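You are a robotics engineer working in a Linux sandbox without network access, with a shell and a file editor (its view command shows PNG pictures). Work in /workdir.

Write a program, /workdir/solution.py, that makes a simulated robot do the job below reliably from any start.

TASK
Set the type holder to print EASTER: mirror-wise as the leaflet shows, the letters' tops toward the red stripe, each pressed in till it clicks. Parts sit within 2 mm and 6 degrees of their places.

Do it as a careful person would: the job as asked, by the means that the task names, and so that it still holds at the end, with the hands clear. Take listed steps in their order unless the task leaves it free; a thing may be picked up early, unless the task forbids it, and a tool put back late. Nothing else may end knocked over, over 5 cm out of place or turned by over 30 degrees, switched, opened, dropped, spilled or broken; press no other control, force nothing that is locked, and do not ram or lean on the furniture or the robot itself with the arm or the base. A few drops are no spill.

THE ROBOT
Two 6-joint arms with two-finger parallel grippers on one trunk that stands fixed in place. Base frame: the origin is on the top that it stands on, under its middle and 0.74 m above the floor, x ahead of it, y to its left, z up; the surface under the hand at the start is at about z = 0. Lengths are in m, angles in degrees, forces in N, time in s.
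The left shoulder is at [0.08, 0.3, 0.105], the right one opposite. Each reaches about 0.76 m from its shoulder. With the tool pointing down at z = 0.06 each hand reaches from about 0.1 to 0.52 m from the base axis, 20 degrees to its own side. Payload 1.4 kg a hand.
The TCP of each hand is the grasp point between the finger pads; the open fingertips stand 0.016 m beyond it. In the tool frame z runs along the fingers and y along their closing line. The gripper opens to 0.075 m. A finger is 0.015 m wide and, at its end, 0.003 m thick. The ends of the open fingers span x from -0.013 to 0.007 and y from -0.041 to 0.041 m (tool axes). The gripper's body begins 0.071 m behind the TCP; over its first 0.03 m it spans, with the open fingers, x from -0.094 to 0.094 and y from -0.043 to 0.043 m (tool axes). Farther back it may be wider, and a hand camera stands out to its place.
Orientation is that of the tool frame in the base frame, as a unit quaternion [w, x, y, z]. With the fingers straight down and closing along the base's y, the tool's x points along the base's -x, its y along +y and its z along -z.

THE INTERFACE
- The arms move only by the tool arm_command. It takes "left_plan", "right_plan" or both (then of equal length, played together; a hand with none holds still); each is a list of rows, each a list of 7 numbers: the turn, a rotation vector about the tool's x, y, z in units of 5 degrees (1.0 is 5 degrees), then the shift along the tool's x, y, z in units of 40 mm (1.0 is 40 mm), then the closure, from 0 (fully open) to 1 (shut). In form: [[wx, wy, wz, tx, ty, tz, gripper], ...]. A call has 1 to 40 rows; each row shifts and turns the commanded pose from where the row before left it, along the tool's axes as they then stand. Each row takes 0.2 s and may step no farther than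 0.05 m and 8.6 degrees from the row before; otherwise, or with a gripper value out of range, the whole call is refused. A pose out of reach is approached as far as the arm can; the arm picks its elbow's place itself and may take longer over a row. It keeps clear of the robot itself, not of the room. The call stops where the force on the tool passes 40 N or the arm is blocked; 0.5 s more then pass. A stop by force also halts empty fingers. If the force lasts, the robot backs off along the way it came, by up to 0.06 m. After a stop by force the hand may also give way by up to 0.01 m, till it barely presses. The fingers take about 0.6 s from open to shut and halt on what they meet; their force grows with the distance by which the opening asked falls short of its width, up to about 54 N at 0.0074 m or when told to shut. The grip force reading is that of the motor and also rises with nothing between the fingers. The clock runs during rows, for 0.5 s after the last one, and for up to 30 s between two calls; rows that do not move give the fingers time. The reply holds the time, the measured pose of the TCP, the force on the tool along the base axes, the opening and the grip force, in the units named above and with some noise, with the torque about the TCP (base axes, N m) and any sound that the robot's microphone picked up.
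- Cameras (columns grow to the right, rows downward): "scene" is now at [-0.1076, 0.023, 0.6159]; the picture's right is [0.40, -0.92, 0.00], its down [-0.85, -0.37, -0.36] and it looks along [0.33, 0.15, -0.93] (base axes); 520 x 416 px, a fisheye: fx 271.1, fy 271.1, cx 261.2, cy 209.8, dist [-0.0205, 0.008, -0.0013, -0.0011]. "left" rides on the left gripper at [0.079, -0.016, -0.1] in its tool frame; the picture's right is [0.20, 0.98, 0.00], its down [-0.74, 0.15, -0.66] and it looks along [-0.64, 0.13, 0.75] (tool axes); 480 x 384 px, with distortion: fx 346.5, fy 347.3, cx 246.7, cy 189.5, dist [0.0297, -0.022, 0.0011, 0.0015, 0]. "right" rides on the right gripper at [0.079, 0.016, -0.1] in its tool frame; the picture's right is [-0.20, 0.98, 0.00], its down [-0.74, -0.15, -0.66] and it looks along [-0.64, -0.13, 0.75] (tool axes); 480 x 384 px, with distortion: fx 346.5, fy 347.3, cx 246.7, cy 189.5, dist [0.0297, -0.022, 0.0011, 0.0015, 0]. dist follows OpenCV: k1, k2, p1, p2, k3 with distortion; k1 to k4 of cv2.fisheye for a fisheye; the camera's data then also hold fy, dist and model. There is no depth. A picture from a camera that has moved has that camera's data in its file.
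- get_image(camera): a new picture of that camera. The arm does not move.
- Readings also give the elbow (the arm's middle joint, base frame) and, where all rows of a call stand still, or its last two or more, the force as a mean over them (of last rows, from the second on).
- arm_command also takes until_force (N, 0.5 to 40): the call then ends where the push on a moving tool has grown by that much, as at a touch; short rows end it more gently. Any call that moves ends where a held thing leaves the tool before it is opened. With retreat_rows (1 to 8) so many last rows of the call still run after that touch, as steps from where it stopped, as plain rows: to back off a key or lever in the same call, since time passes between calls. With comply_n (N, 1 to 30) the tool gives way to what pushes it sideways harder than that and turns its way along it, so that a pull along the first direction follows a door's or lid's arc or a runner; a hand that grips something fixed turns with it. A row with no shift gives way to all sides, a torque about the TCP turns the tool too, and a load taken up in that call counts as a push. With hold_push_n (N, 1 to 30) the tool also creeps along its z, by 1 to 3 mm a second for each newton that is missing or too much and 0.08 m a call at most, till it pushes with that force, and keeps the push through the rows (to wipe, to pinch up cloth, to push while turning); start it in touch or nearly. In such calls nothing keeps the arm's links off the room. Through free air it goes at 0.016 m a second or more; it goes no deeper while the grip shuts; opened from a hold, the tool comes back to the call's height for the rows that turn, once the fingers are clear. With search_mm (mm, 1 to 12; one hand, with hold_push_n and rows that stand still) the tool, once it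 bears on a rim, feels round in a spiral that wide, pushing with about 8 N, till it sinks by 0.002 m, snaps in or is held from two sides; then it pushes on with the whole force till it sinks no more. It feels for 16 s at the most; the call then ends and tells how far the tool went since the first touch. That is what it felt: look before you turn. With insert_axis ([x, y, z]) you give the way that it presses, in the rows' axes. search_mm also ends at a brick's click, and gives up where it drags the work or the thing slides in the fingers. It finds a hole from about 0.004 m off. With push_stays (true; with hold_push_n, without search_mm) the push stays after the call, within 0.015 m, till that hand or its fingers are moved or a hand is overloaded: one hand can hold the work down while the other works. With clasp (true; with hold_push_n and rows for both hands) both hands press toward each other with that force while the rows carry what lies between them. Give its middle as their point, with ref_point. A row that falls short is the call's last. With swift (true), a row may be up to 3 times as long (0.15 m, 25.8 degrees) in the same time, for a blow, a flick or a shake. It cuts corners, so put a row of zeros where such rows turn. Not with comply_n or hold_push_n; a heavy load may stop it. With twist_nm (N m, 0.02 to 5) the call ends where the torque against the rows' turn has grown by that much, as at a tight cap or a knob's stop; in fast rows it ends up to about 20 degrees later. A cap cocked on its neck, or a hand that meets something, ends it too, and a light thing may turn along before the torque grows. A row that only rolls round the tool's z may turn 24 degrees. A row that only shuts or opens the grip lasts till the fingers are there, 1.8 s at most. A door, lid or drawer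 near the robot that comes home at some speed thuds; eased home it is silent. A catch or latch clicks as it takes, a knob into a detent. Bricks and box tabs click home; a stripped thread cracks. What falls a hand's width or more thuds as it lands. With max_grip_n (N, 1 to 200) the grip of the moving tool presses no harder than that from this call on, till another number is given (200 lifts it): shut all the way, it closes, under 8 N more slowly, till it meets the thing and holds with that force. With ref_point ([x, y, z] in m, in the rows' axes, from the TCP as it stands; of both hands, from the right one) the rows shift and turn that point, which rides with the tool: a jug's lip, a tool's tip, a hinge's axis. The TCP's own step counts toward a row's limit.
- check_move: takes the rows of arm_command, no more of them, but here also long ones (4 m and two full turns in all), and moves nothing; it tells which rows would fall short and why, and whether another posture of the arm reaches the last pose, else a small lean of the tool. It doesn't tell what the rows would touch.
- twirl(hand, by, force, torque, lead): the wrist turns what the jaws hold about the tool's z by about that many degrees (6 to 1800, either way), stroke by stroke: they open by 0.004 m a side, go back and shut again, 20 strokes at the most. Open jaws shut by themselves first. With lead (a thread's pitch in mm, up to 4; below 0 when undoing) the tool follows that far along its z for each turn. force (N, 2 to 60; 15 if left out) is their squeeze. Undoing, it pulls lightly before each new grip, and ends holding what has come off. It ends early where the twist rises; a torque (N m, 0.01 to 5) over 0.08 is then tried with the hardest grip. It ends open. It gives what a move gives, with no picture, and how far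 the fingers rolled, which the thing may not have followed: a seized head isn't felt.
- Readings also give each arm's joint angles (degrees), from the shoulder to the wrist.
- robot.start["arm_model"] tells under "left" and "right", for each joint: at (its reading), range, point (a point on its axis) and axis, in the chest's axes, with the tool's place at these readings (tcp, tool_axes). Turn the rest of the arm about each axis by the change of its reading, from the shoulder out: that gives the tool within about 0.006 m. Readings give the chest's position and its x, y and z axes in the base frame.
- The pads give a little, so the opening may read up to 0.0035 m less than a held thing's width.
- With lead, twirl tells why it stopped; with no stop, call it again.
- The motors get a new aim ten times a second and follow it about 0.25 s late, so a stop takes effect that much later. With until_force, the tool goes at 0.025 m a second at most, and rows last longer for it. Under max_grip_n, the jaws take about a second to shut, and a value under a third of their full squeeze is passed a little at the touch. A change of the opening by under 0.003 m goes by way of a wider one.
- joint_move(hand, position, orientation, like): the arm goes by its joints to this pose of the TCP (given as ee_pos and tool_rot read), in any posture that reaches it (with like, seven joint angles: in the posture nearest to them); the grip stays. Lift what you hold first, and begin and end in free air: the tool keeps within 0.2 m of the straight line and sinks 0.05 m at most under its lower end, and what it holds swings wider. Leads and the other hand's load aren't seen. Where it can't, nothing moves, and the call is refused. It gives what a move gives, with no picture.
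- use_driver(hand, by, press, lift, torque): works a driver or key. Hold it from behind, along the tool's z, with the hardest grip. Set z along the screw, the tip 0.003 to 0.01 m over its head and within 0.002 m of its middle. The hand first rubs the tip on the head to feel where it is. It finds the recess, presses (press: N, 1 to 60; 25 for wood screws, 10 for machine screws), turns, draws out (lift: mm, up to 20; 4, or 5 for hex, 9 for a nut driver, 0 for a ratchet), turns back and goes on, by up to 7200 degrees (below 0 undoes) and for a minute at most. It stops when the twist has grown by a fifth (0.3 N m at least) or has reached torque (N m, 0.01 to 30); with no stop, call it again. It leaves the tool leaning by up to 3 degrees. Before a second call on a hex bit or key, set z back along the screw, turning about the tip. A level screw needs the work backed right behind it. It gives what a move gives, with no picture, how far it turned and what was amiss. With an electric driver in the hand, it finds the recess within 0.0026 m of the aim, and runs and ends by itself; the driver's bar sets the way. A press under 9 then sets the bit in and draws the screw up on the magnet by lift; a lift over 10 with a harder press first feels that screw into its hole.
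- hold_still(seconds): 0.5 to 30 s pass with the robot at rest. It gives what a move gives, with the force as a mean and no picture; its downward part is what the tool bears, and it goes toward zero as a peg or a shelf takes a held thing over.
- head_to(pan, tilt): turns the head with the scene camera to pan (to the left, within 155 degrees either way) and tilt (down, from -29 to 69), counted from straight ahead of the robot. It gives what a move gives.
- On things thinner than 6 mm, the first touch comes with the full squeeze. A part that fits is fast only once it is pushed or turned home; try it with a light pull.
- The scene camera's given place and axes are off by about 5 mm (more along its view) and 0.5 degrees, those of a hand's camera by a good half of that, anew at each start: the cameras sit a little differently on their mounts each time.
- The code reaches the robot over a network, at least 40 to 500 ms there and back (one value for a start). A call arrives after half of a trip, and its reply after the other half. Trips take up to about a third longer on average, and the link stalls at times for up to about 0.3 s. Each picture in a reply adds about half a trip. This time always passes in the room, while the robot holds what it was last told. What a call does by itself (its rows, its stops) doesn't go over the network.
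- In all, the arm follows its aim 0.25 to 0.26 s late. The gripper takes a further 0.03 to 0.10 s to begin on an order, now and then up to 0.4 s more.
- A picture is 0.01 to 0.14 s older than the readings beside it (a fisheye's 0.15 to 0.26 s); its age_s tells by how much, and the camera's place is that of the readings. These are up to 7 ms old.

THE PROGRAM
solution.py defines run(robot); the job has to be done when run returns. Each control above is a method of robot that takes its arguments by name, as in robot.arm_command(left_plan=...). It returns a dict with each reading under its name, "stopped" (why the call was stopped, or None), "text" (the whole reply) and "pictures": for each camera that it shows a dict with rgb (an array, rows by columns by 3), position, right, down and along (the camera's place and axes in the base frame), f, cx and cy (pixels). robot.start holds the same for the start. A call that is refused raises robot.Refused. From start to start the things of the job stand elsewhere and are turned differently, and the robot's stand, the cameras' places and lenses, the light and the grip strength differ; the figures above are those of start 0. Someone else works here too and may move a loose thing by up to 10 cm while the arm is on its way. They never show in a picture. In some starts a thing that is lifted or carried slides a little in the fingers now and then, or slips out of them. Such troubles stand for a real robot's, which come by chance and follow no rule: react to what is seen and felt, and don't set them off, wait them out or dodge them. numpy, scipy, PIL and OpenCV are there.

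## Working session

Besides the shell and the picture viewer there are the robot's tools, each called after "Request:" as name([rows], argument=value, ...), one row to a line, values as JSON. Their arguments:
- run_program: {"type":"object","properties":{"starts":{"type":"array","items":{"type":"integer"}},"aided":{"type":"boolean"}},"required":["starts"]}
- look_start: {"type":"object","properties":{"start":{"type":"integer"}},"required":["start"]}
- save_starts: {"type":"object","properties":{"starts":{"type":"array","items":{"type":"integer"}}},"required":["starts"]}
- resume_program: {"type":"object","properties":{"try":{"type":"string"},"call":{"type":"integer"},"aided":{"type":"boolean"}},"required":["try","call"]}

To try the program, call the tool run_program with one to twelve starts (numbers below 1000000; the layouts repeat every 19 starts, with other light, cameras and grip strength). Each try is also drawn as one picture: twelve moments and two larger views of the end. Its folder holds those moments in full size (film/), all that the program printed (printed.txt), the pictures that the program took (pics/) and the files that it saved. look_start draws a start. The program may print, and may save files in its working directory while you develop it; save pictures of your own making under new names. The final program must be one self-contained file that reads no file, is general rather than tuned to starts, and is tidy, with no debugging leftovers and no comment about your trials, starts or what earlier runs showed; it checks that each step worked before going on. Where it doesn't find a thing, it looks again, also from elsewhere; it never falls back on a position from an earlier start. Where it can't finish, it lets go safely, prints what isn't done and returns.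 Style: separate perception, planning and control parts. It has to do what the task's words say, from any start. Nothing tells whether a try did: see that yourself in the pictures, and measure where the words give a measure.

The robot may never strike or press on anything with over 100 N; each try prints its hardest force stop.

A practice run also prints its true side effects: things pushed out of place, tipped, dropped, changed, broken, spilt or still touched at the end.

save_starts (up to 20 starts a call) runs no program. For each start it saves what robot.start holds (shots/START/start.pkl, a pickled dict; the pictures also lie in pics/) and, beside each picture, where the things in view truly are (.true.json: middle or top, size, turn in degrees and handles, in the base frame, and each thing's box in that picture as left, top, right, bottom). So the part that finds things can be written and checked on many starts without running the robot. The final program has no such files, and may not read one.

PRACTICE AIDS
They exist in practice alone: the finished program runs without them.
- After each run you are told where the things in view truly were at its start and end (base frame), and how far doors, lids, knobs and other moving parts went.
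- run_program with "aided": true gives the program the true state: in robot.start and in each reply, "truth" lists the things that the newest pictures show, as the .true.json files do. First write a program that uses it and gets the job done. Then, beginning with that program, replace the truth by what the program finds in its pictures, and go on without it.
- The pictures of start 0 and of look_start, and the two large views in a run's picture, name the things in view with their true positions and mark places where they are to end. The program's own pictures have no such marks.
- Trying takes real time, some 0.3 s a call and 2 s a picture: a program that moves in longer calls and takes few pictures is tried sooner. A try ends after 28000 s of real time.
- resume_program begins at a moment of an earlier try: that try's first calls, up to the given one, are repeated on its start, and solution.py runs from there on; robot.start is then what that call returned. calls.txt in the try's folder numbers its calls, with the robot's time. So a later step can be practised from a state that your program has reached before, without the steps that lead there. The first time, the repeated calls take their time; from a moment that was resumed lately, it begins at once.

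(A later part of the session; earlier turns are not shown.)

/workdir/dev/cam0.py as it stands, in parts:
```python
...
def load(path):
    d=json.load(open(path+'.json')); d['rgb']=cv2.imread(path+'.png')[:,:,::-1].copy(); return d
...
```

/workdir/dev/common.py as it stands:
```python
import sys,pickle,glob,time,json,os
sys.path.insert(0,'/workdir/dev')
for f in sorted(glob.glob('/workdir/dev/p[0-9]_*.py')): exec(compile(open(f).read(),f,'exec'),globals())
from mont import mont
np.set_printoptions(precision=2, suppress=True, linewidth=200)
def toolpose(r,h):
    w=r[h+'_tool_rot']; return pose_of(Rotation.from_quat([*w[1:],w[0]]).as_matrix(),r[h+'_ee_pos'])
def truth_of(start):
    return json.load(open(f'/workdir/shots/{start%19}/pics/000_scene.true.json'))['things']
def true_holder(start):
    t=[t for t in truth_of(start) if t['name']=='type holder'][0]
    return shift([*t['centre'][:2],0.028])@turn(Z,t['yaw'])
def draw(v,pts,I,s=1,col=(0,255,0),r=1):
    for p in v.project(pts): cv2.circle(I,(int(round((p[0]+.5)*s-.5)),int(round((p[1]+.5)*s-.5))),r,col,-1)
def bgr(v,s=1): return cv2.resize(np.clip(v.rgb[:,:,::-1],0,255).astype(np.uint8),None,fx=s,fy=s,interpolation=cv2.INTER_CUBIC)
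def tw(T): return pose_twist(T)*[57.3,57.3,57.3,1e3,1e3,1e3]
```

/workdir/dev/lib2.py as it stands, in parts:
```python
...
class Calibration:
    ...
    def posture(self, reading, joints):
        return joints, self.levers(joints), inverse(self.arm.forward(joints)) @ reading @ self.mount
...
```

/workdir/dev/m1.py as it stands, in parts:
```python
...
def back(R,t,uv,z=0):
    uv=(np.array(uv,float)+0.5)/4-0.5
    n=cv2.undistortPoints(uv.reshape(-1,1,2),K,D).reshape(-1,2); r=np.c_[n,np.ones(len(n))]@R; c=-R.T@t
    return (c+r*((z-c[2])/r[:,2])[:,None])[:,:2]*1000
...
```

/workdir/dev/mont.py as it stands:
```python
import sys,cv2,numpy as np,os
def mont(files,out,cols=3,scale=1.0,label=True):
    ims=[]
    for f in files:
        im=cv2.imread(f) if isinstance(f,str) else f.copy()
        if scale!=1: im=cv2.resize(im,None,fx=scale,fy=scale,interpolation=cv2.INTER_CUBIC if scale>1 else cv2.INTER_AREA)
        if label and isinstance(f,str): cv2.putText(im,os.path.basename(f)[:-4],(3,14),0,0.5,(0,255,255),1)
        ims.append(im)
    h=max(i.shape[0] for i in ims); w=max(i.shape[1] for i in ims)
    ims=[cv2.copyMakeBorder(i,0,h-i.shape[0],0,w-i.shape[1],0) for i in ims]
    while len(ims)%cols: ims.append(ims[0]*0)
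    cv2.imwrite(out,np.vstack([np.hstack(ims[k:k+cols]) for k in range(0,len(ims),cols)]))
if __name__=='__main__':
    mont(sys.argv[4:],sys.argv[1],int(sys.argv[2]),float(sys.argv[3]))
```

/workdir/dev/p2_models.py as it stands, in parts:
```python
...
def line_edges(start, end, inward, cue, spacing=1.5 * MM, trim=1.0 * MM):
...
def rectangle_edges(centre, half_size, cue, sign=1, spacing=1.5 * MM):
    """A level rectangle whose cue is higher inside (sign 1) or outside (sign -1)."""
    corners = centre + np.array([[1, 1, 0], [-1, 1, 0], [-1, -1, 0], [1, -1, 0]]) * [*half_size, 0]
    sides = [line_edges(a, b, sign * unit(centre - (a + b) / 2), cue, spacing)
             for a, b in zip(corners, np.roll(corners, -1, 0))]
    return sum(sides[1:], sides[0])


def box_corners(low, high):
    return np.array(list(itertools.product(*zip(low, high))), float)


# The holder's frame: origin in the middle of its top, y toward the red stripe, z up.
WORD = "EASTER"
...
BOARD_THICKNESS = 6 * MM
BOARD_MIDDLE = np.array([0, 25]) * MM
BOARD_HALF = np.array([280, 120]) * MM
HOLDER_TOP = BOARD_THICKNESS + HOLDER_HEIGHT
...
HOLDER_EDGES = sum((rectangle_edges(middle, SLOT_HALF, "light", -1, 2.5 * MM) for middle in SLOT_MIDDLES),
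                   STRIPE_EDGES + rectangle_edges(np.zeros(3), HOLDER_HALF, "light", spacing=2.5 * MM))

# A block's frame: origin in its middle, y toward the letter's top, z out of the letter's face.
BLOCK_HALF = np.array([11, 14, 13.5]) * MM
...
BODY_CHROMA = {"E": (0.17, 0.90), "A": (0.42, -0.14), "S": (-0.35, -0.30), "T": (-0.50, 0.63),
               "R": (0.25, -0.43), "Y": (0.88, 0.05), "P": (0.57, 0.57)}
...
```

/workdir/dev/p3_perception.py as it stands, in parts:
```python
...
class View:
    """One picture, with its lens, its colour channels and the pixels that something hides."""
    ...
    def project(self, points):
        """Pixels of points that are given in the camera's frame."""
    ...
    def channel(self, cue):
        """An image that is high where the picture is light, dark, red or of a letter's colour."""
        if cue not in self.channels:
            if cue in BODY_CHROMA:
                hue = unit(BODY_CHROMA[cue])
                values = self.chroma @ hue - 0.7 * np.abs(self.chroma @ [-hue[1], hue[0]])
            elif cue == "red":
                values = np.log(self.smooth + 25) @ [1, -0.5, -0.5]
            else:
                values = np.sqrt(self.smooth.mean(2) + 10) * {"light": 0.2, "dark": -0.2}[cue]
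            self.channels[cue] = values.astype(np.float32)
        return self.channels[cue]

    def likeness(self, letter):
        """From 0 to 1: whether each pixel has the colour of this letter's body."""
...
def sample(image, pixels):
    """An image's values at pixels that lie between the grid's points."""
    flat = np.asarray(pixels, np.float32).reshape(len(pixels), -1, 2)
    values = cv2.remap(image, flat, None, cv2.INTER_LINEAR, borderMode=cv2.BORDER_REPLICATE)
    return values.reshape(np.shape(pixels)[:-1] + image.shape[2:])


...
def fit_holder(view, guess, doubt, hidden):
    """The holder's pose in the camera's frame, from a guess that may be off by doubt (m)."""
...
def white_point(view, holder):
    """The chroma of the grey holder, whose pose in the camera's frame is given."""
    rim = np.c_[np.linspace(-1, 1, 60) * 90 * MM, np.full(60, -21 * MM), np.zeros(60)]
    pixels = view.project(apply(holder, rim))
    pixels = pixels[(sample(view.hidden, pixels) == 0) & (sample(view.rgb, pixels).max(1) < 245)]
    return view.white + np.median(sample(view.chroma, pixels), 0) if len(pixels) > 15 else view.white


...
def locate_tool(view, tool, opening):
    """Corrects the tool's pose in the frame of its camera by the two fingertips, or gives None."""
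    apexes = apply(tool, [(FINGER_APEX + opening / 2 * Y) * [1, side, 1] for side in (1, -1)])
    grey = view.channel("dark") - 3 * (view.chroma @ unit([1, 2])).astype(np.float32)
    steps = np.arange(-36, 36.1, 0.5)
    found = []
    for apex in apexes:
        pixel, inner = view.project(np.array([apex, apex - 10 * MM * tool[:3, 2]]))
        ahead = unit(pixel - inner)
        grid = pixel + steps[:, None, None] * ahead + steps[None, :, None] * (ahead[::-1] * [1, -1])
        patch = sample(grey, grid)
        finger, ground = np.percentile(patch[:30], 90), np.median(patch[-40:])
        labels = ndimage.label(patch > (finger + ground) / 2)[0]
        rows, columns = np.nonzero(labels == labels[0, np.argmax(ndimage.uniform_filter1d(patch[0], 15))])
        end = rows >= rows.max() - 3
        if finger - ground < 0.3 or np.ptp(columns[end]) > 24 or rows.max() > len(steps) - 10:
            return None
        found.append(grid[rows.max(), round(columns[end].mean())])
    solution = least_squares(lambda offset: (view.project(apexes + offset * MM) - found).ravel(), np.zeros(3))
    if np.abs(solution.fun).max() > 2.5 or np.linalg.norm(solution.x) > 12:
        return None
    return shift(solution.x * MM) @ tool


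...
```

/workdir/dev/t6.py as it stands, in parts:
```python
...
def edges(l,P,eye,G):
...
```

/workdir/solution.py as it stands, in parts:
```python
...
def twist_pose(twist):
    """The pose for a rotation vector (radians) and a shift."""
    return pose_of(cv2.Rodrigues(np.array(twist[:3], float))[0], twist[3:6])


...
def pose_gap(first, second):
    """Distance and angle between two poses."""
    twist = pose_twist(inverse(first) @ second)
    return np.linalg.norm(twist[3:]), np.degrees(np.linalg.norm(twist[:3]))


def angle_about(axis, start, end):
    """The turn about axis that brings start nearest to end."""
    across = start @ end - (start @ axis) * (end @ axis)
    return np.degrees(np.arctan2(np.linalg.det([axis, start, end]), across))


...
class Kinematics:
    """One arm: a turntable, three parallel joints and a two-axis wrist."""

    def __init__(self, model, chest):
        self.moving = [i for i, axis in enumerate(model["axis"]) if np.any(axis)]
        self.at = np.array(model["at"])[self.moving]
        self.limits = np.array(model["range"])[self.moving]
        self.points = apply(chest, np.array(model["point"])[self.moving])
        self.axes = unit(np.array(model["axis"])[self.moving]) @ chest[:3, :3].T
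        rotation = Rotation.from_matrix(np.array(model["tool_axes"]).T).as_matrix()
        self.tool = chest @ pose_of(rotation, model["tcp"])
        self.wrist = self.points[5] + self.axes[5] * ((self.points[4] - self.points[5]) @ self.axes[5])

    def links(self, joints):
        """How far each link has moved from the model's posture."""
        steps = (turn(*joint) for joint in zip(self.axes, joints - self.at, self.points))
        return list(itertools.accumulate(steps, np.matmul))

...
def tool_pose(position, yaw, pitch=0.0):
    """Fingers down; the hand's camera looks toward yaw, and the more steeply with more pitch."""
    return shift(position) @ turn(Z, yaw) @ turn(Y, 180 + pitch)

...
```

View /workdir/view/m.png

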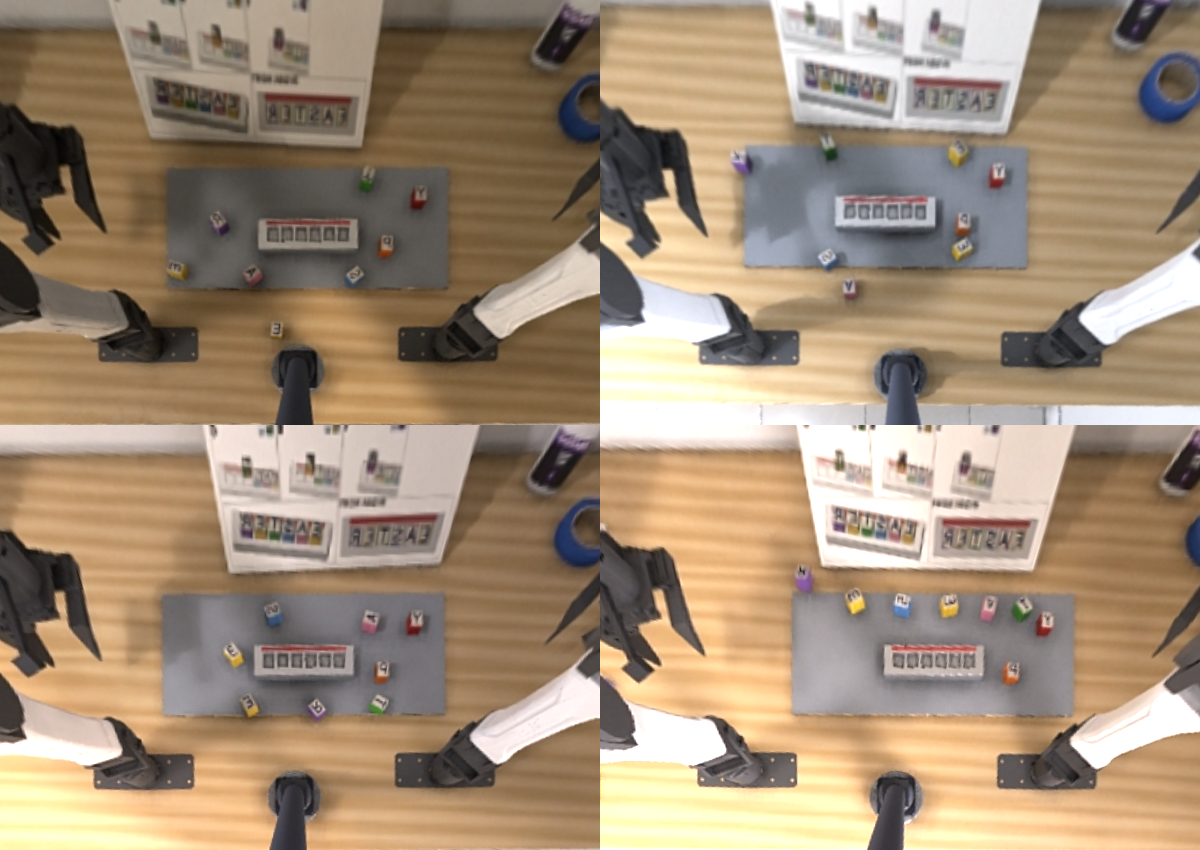

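```bash
cd /workdir; cp dev/p1_geometry.py dev/old_p1.txt; cat > dev/p1_geometry.py <<'EOF'
import functools
import itertools
from dataclasses import dataclass, field

import cv2
import numpy as np
from scipy import ndimage
from scipy.optimize import least_squares
from scipy.spatial.transform import Rotation

# ======================================================================================
# Geometry. Poses are 4 x 4 matrices or arrays of them; lengths are in m, angles in degrees.
# ======================================================================================

MM = 0.001
X, Y, Z = np.eye(3)


def unit(vectors):
    vectors = np.asarray(vectors, float)
    return vectors / np.maximum(np.linalg.norm(vectors, axis=-1, keepdims=True), 1e-12)


def pose_of(rotation=np.eye(3), position=(0, 0, 0)):
    pose = np.zeros(np.broadcast_shapes(np.shape(rotation)[:-2], np.shape(position)[:-1]) + (4, 4))
    pose[..., :3, :3], pose[..., :3, 3], pose[..., 3, 3] = rotation, position, 1
    return pose


def shift(offset):
    return pose_of(position=offset)


def turn(axis, degrees, about=(0, 0, 0)):
    cross, angle = np.cross(np.eye(3), axis), np.radians(degrees)[..., None, None]
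    rotation = np.eye(3) + np.sin(angle) * cross + (1 - np.cos(angle)) * (cross @ cross)
    return pose_of(rotation, about - rotation @ about)


def inverse(pose):
    rotation = np.swapaxes(pose[..., :3, :3], -1, -2)
    return pose_of(rotation, -(rotation @ pose[..., :3, 3:])[..., 0])


def apply(pose, points):
    offset = pose[..., None, :3, 3] if np.ndim(points) > 1 else pose[..., :3, 3]
    return np.asarray(points, float) @ np.swapaxes(pose[..., :3, :3], -1, -2) + offset


def twist_pose(twist):
    """The pose for a rotation vector (radians) and a shift."""
    return pose_of(cv2.Rodrigues(np.array(twist[:3], float))[0], twist[3:6])


def pose_twist(pose):
    return np.concatenate([Rotation.from_matrix(pose[..., :3, :3]).as_rotvec(), pose[..., :3, 3]], -1)


def pose_gap(first, second):
    """Distance and angle between two poses."""
    twist = pose_twist(inverse(first) @ second)
    return np.linalg.norm(twist[..., 3:], axis=-1), np.degrees(np.linalg.norm(twist[..., :3], axis=-1))


def is_near(first, second, distance, angle):
    return bool(np.all(np.array(pose_gap(first, second)) < (distance, angle)))


def angle_about(axis, start, end):
    """The turn about axis that brings start nearest to end."""
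    across = np.sum(start * end, -1) - np.sum(start * axis, -1) * np.sum(end * axis, -1)
    return np.degrees(np.arctan2(np.sum(np.cross(start, end) * axis, -1), across))


def wrap(degrees):
    return (degrees + 180) % 360 - 180


def levelled(pose, height):
    """The pose stood upright at a height."""
    return shift([*pose[:2, 3], height]) @ turn(Z, angle_about(Z, X, pose[:3, 0]))


def box_corners(low, high):
    return np.array(list(itertools.product(*zip(low, high))), float)


def tool_pose(position, yaw, pitch=0.0):
    """Fingers down; the hand's camera looks toward yaw, and the more steeply with more pitch."""
    return shift(position) @ turn(Z, yaw) @ turn(Y, 180 + pitch)


class Kinematics:
    """One arm: a turntable, three parallel joints and a two-axis wrist."""

    def __init__(self, model, chest):
        moving = [i for i, axis in enumerate(model["axis"]) if np.any(axis)]
        self.at = np.array(model["at"])[moving]
        self.limits = np.array(model["range"])[moving]
        self.points = apply(chest, np.array(model["point"])[moving])
        self.axes = unit(np.array(model["axis"])[moving]) @ chest[:3, :3].T
        rotation = Rotation.from_matrix(np.array(model["tool_axes"]).T).as_matrix()
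        self.tool = chest @ pose_of(rotation, model["tcp"])
        self.wrist = self.points[5] + self.axes[5] * ((self.points[4] - self.points[5]) @ self.axes[5])

    def links(self, joints):
        """How far each link has moved from the model's posture."""
        angles = np.moveaxis(joints - self.at, -1, 0)
        return list(itertools.accumulate(map(turn, self.axes, angles, self.points), np.matmul))

    def forward(self, joints):
        return self.links(joints)[-1] @ self.tool

    def solve(self, tool):
        """The joint angles for a pose of the tool, elbow up; NaN where it is too far off."""
        points, axes, normal = self.points, self.axes, self.axes[1]
        motion = tool @ inverse(self.tool)
        swing = angle_about(axes[0], self.wrist - points[0], apply(motion, self.wrist) - points[0])
        motion = turn(axes[0], -swing, points[0]) @ motion
        roll_axis = motion[..., :3, :3] @ axes[5]
        pitch = angle_about(normal, axes[5], roll_axis)
        pitched = turn(normal, pitch)
        bend = angle_about(apply(pitched, axes[4]), apply(pitched, axes[5]), roll_axis)
        rest = turn(axes[4], -bend) @ inverse(pitched) @ motion
        roll = angle_about(axes[5], axes[4], rest[..., :3, :3] @ axes[4])

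        span = apply(motion, self.wrist) + apply(pitched, points[3] - self.wrist) - points[1]
        upper, fore = points[2] - points[1], points[3] - points[2]
        a, b, c = (np.linalg.norm(side, axis=-1) for side in (upper, fore, span))
        cosine = (c * c - a * a - b * b) / (2 * a * b)
        elbow = np.degrees(np.arccos(np.where(np.abs(cosine) < 1, cosine, np.nan)))
        elbow -= angle_about(normal, upper, fore)
        shoulder = angle_about(normal, upper + apply(turn(normal, elbow), fore), span)
        return wrap(self.at + np.stack([swing, shoulder, elbow, pitch - shoulder - elbow, bend, roll], -1))

    def margin(self, joints):
        """How many degrees the joint nearest to its end has left."""
        room = np.minimum(joints - self.limits[:, 0], self.limits[:, 1] - joints)
        return np.nan_to_num(room.min(-1), nan=-90.0)
EOF
python3 - <<'EOF'
s=open('/workdir/dev/p2_models.py').read()
a=s.index('def box_corners'); b=s.index("# The holder's frame")
open('/workdir/dev/p2_models.py','w').write(s[:a]+s[b:])
EOF
cat > dev/t9.py <<'EOF'
from common import *
st,log=pickle.load(open('runs/005_start0/log.pkl','rb'))
k=Kinematics(st['arm_model']['right'],shift(st['chest position']))
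print(k.points,k.axes,k.limits,k.at,k.tool,k.wrist)
T=np.array([toolpose(r,'right') for c,r,im in log if c=='right'])
q=k.solve(T); print(np.max(pose_gap(k.forward(q),T),1)); print(k.margin(q))
t=time.time(); k.solve(np.tile(T,(600,1,1))); print(time.time()-t)
t=time.time(); k.solve(T[0]); print(time.time()-t)
t=time.time(); k.forward(q[0]); print(time.time()-t)
EOF
python3 dev/t9.py; ls runs/006_start18/pics | head -40 | tr '\n' ' '
```

```text
[[ 0.06 -0.3   0.06]
 [ 0.08 -0.3   0.1 ]
 [ 0.2  -0.3   0.34]
 [ 0.45 -0.3   0.36]
 [ 0.49 -0.3   0.28]
 [ 0.45 -0.3   0.25]] [[ 0.    0.    1.  ]
 [-0.01  1.    0.  ]
 [-0.01  1.    0.  ]
 [-0.01  1.    0.  ]
 [-1.   -0.01  0.03]
 [-0.03  0.   -1.  ]] [[-148.  173.]
 [ -88.  118.]
 [   2.  175.]
 [ -88.   88.]
 [   2.  178.]
 [-118.  118.]] [ 0.36 26.38 73.28 82.   89.75  0.09] [[-1.   -0.   -0.03  0.4 ]
 [-0.    1.    0.   -0.3 ]
 [ 0.03  0.   -1.    0.12]
 [ 0.    0.    0.    1.  ]] [ 0.45 -0.3   0.29]
[0. 0.]
[ 6.13 19.78 22.    8.84 13.02 31.57 23.1  24.25  7.4   8.46 23.44 13.51 13.35 15.08]
0.014293432235717773
0.00042319297790527344
0.0001976490020751953
000_left.json 000_left.png 000_right.json 000_right.png 000_scene.json 000_scene.png 005_left.json 005_left.png 006_right.json 006_right.png 008_left.json 008_left.png 009_right.json 009_right.png 012_left.json 012_left.png 013_right.json 013_right.png 015_left.json 015_left.png 016_right.json 016_right.png 018_left.json 018_left.png 019_right.json 019_right.png 022_left.json 022_left.png 023_right.json 023_right.png 025_left.json 025_left.png 030_left.json 030_left.png 033_right.json 033_right.png 035_left.json 035_left.png 037_right.json 037_right.png 
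```

```bash
cd /workdir; python3 - <<'EOF'
s=open('dev/p2_models.py').read()
s=s.replace('''BOARD_MIDDLE = np.array([0, 25]) * MM
''','')
s=s.replace('''# A block's frame''','''BOARD_EDGES = (rectangle_edges(np.zeros(3), BOARD_HALF, "grey", spacing=8 * MM)
               + rectangle_edges(np.zeros(3), BOARD_HALF, "dark", spacing=16 * MM))

# The leaflet's frame: origin in the middle of its foot, y toward its back.
LEAFLET_SIZE = np.array([420, 297]) * MM
LEAFLET_LEAN = 63
LEAFLET_EDGES = sum((line_edges(start, end, inward, cue, spacing=8 * MM) for cue in ("grey", "light")
                     for start, end, inward in (((-0.21, 0, 0), (0.21, 0, 0), Y), ((-0.21, 0, 0), (-0.22, 0.07, 0), X),
                                                ((0.21, 0, 0), (0.22, 0.07, 0), -X))), BOARD_EDGES[:0])

# A block's frame''')
open('dev/p2_models.py','w').write(s)
s=open('dev/p3_perception.py').read()
s=s.replace('''            elif cue == "red":
''','''            elif cue == "grey":
                values = -self.chroma @ WOOD_HUE
            elif cue == "red":
''').replace('''"""An image that is high where the picture is light, dark, red or of a letter's colour."""''','''"""An image that is high where the picture is light, dark, grey, red or of a letter's colour."""''')
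s=s.replace('''view.channel("dark") - 3 * (view.chroma @ unit([1, 2])).astype(np.float32)''','''view.channel("dark") + 3 * view.channel("grey")''')
open('dev/p3_perception.py','w').write(s)
s=open('dev/p2_models.py').read()
s=s.replace('''BOARD_EDGES = (''','''WOOD_HUE = unit([1, 2])
BOARD_EDGES = (''')
open('dev/p2_models.py','w').write(s)
EOF
cat > dev/p4_scene.py <<'EOF'
def top_view(view, camera, height, step):
    """A grid of points on a level over the whole work area, and their pixels."""
    xs, ys = np.arange(-0.04, 0.68, step), np.arange(-0.62, 0.62, step)
    points = np.stack([*np.meshgrid(xs, ys, indexing="ij"), np.full((len(xs), len(ys)), height)], -1)
    return points, view.project(apply(inverse(camera), points))


def find_outline(view, camera, edges, height, step, yaws):
    """Poses on a level at which the picture has edges like these, as (score, pose), best first."""
    points, pixels = top_view(view, camera, height, step)
    cues, which = np.unique(edges.cue, return_inverse=True)
    shown = ndimage.binary_erosion(sample(view.hidden, pixels) == 0, iterations=2)[..., None]
    slopes = [np.stack(np.gradient(ndimage.gaussian_filter(sample(view.channel(cue), pixels), 1.0)), -1) for cue in cues]
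    directions = np.concatenate([shown * slope / (np.linalg.norm(slope, axis=2, keepdims=True) + 0.02)
                                 for slope in slopes], 2).astype(np.float32)
    radius = int(np.linalg.norm(edges.points, axis=1).max() / step) + 1
    directions = np.pad(directions, ((radius, radius), (radius, radius), (0, 0)))
    found = []
    for yaw in yaws:
        rows, columns = np.round(apply(turn(Z, yaw), edges.points)[:, :2] / step).astype(int).T + radius
        kernel = np.zeros((2 * radius + 1, 2 * radius + 1, len(cues), 2), np.float32)
        np.add.at(kernel, (rows, columns, which), apply(turn(Z, yaw), edges.inward)[:, :2] / len(rows))
        scores = cv2.matchTemplate(directions, kernel.reshape(*kernel.shape[:2], -1), cv2.TM_CCORR)
        best = np.unravel_index(np.argmax(scores), scores.shape)
        found.append((scores[best], shift(points[best]) @ turn(Z, yaw)))
    return sorted(found, key=lambda item: -item[0])
EOF
cat > dev/t10.py <<'EOF'
from common import *
def scenes():
    for s in range(19): yield s,pickle.load(open(f'shots/{s}/start.pkl','rb'))['pictures']['scene']
    for s in (0,12,6,7): yield s,pickle.load(open(f'runs/005_start{s}/log.pkl','rb'))[1][0][2]
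if __name__=='__main__':
  for s,im in scenes():
    v=View(im); C=v.read_pose; H=true_holder(s); t=time.time()
    c=find_outline(v,C,HOLDER_EDGES,0.028,0.002,range(0,360,4)); t1=time.time()
    other=[x[0] for x in c if not is_near(x[1],c[0][1],0.02,20)][0]
    f=fit_holder(v,inverse(C)@c[0][1],0.003,v.hidden)
    v=View(im,white_point(v,f.pose))
    b=find_outline(v,C,BOARD_EDGES,0.006,0.005,np.arange(0,180,2)); t2=time.time()
    l=find_outline(v,C,LEAFLET_EDGES,0,0.005,np.arange(-130,-50,2)); t3=time.time()
    L=[x for x in truth_of(s) if 'stamp' in x['name']][0]; L=shift([*L['centre'][:2],0])@turn(Z,L['yaw'])@shift([0,-0.0965,0])
    print(s,'H %.2f %.2f'%(c[0][0],other),tw(inverse(H)@c[0][1])[2:5].round(),'%.2f'%f.support,f.count,tw(inverse(H)@C@f.pose).round(),v.white,'B %.2f'%b[0][0],tw(inverse(H@turn(Z,180))@b[0][1])[2:5].round(),'L %.2f'%l[0][0],tw(inverse(L)@l[0][1])[2:5].round(),np.diff([t,t1,t2,t3]).round(1))
EOF
python3 dev/t10.py
```

```text
0 H 0.65 0.48 [ 2. -6. -3.] 1.00 603 [ 0.  1.  1. -6. -2. -0.] [0.05 0.07] B 0.63 [ -0.   5. -20.] L 0.75 [ 1. -7.  4.] [3.5 1.  0.4]
1 H 0.61 0.46 [-2. -4.  9.] 0.77 466 [-0. -1. -1. -5.  8.  0.] [ 0.01 -0.  ] B 0.60 [ -0.   5. -30.] L 0.75 [-1. -8. 14.] [3.6 0.9 0.3]
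2 H 0.58 0.41 [-2. -2.  7.] 0.79 478 [ 0. -1. -1. -2.  6.  0.] [-0.02 -0.05] B 0.53 [ -0.   5. -25.] L 0.74 [ 1.  3. 14.] [3.2 0.9 0.3]
3 H 0.64 0.47 [-2.  2. -3.] 0.89 536 [-0. -0. -1.  2. -4. -1.] [ 0.02 -0.02] B 0.52 [ -0.  -5. -15.] L 0.76 [-1.  5.  3.] [3.5 1.  0.4]
4 H 0.63 0.47 [-2.  2. -1.] 0.86 519 [-0. -0. -1.  3. -2. -0.] [0.04 0.05] B 0.59 [ -0.  -5. -20.] L 0.73 [-1. 10.  6.] [3.5 1.  0.4]
5 H 0.61 0.46 [-2. -4. -5.] 0.86 517 [-0. -0. -1. -4. -5. -1.] [0.04 0.03] B 0.61 [ -0.   5. -15.] L 0.74 [1. 5. 3.] [3.6 1.  0.3]
6 H 0.64 0.46 [  2. -12.   7.] 0.92 554 [  0.   1.   1. -12.   5.   0.] [0.05 0.01] B 0.57 [ -0.  15. -25.] L 0.79 [  0. -13.  11.] [3.4 1.  0.3]
7 H 0.67 0.48 [-2. -6. -7.] 0.97 587 [ 0. -0. -1. -6. -7. -1.] [0.07 0.03] B 0.55 [ -0.   5. -15.] L 0.81 [-1. -3. -5.] [3.3 0.9 0.3]
8 H 0.61 0.43 [-2.  2.  1.] 0.88 532 [-0. -0. -1.  3.  1. -1.] [ 0.01 -0.02] B 0.54 [ -0.   0. -20.] L 0.76 [-2.  9.  3.] [3.5 1.  0.4]
9 H 0.54 0.37 [ 2. -0.  9.] 0.87 525 [-0.  1.  1. -0.  9. -1.] [0.09 0.07] B 0.37 [ -0.   5. -30.] L 0.64 [ 1.  1. 17.] [3.3 0.9 0.3]
10 H 0.54 0.37 [ 2.  4. -1.] 0.81 490 [ 0.  0.  1.  4. -1.  0.] [0.05 0.04] B 0.48 [  2.  -5. -25.] L 0.78 [ 1. 12.  5.] [3.1 0.9 0.3]
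11 H 0.61 0.44 [ 2.  2. 17.] 0.88 533 [ 0. -0.  1.  3. 16.  1.] [-0.   -0.04] B 0.34 [  2.   5. -40.] L 0.63 [ 1. -2. 28.] [3.5 1.  0.4]
12 H 0.68 0.52 [-2. -2. -7.] 0.85 515 [ 0. -0. -1. -1. -8.  0.] [-0.02 -0.04] B 0.55 [ -0.   0. -10.] L 0.75 [-1. -3. -5.] [3.4 0.9 0.3]
13 H 0.57 0.41 [-2. -8. -3.] 0.85 513 [ 0. -0. -1. -8. -2. -1.] [0.03 0.02] B 0.46 [ -0.  10. -20.] L 0.80 [-1. -4.  1.] [3.2 0.9 0.3]
14 H 0.56 0.39 [ 2.  2. -1.] 0.73 438 [ 0.  1.  1.  3. -2. -1.] [-0.01 -0.01] B 0.49 [ -0.   0. -20.] L 0.76 [-1.  8.  0.] [3.3 1.  0.4]
15 H 0.60 0.42 [2. 6. 7.] 0.90 543 [0. 0. 0. 7. 5. 0.] [0.06 0.03] B 0.49 [ -0.  -5. -25.] L 0.75 [ 0. 10.  8.] [3.5 1.  0.3]
16 H 0.59 0.39 [  2. -12.   5.] 0.89 535 [ -0.   1.   0. -11.   4.  -0.] [0.06 0.04] B 0.47 [ -0.  15. -25.] L 0.73 [ 1. -4. 14.] [3.4 1.  0.3]
17 H 0.63 0.47 [-2. -0. -9.] 0.91 548 [ 0. -0. -1. -1. -8.  1.] [0.06 0.06] B 0.43 [ -0.   5. -10.] L 0.75 [-1.  6. -7.] [3.3 1.  0.3]
18 H 0.62 0.44 [-2.  6. -3.] 0.85 514 [-0.  0. -1.  7. -3. -2.] [0.06 0.08] B 0.51 [ -0.  -5. -20.] L 0.82 [ 0. 13. -1.] [3.4 1.  0.4]
0 H 0.66 0.49 [ 2. -6.  1.] 0.97 584 [ 0.  0.  1. -5.  1.  0.] [0.06 0.07] B 0.61 [ -0.   5. -20.] L 0.76 [  1. -12.   4.] [3.5 1.  0.4]
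12 H 0.64 0.48 [-2. -0. -5.] 0.87 524 [ 0. -0. -1.  1. -6. -0.] [-0.01 -0.04] B 0.55 [ -0.   0. -15.] L 0.74 [1. 2. 0.] [3.4 0.9 0.3]
6 H 0.66 0.48 [  2. -14.  -1.] 0.97 586 [  0.   0.   1. -13.  -1.   0.] [0.06 0.02] B 0.56 [ -0.  15. -20.] L 0.76 [  0. -13.   6.] [2.9 0.7 0.3]
7 H 0.66 0.48 [-2. -6. -1.] 0.95 572 [ 0. -0. -1. -6. -2. -0.] [0.07 0.03] B 0.52 [ -0.   5. -25.] L 0.81 [-1. -3.  5.] [2.9 0.9 0.3]
```

```bash
cd /workdir; cat > dev/t11.py <<'EOF'
from t10 import *
ims=[];cache={}
for n,(s,im) in enumerate(scenes()):
    v=View(im); C=v.read_pose; H=true_holder(s)
    f=fit_holder(v,inverse(C)@H,0.012,v.hidden); v=View(im,white_point(v,f.pose))
    Ct=H@inverse(levelled(C@f.pose,0.028))@C
    cache[n]=(s,im,v.white,Ct)
    row=[]
    for t in truth_of(s):
        if t['name'].endswith('block'):
            q=v.project(apply(inverse(Ct),t['centre'])).round().astype(int)
            w=(slice(max(0,q[1]-11),q[1]+11),slice(max(0,q[0]-11),q[0]+11))
            l=t['name'][7].upper()
            if n in (1,2,9,14,17,19,20,21):
                I=cv2.resize(np.clip(v.rgb[w][:,:,::-1]*1.3,0,255).astype(np.uint8),(88,88),interpolation=cv2.INTER_NEAREST); cv2.putText(I,l,(2,10),0,.4,(0,255,0)); ims.append(I)
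            a={k:v.likeness(k)[w].sum() for k in BODY_CHROMA}
            o=max((k for k in a if k!=l),key=a.get)
            row.append('%s%d/%s%d'%(l,a[l],o,a[o]))
    print(s,' '.join(row))
pickle.dump(cache,open('dev/scenes.pkl','wb'))
mont(ims,'view/m.png',13)
EOF
python3 dev/t11.py
```

```text
0 E46/P0 A63/Y2 S34/P0 T33/P0 E38/P6 R35/E0 Y49/A23 P43/E0
1 E72/P2 A75/Y5 S46/A14 T43/E0 E139/P1 R41/A6 Y46/A24 P39/E0
2 E49/A0 A47/E0 S64/E0 T36/E0 E51/P0 R55/E0 Y50/A30 P47/E0
3 E41/A0 A54/R0 S46/E0 T57/E0 E70/P33 R95/A6 Y52/A38 P45/E0
4 E37/Y7 A46/P24 S20/E0 T40/E0 E37/A9 R59/E0 Y46/A25 P40/E0
5 E46/P0 A63/E0 S35/P0 T44/E0 E35/A13 R36/P21 Y45/A36 P43/T11
6 E47/P0 A57/E0 S55/E0 T45/P0 E42/A0 R48/A10 Y40/A32 P35/E0
7 E45/P0 A48/E0 S56/E0 T44/Y5 E48/A0 R53/A3 Y53/A14 P42/E0
8 E40/A0 S36/E0 T116/E0 E74/P0 R53/P0 Y45/A28 P41/E0
9 E62/P2 A38/Y4 S43/E0 E55/P0 R55/E0 P52/E0 Y33/A13
10 E56/A0 A57/Y1 S55/E0 T19/P8 E82/P4 R54/E0 Y54/A11 P53/E0
11 E45/P0 A83/Y37 S60/E0 T34/E1 E61/P0 R46/E0 Y38/A18 P55/E0
12 E36/A0 A15/Y0 S13/E0 T24/E0 E23/P7 R42/A2 Y34/A26 P23/E0
13 E49/P0 A12/P1 S51/E0 E47/P0 R58/A0 Y51/A24 P44/E0
14 E41/P3 A51/Y0 S43/E0 T43/A1 E73/A0 R57/E0 Y46/A22 P45/E0
15 E61/P3 S27/E0 T39/E0 E66/P57 R48/E0 Y48/A22 P50/E0
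16 E36/P14 A59/Y3 S49/E0 T46/P1 E46/A0 R32/P37 Y8/A12 P34/E0
17 E12/P4 A51/E0 S115/E0 T34/A0 E34/P0 R25/A6 Y50/A31 P42/E0
18 E89/P3 A52/E0 S43/E0 T33/A0 E44/P0 R61/E0 Y40/A17 P48/E0
0 E39/A0 A59/Y1 S22/P0 T33/E0 E26/P5 R39/E0 Y41/A18 P42/E0
12 E42/A0 A12/Y0 S11/E0 T21/E0 E39/P7 R44/A2 Y35/A26 P31/E0
6 E50/P1 A53/E0 S51/E0 T45/E0 E37/A0 R37/A7 Y43/A36 P27/E0
7 E53/A0 A47/E0 S66/P0 T45/E0 E48/A0 R66/A6 Y44/A30 P50/E0
```

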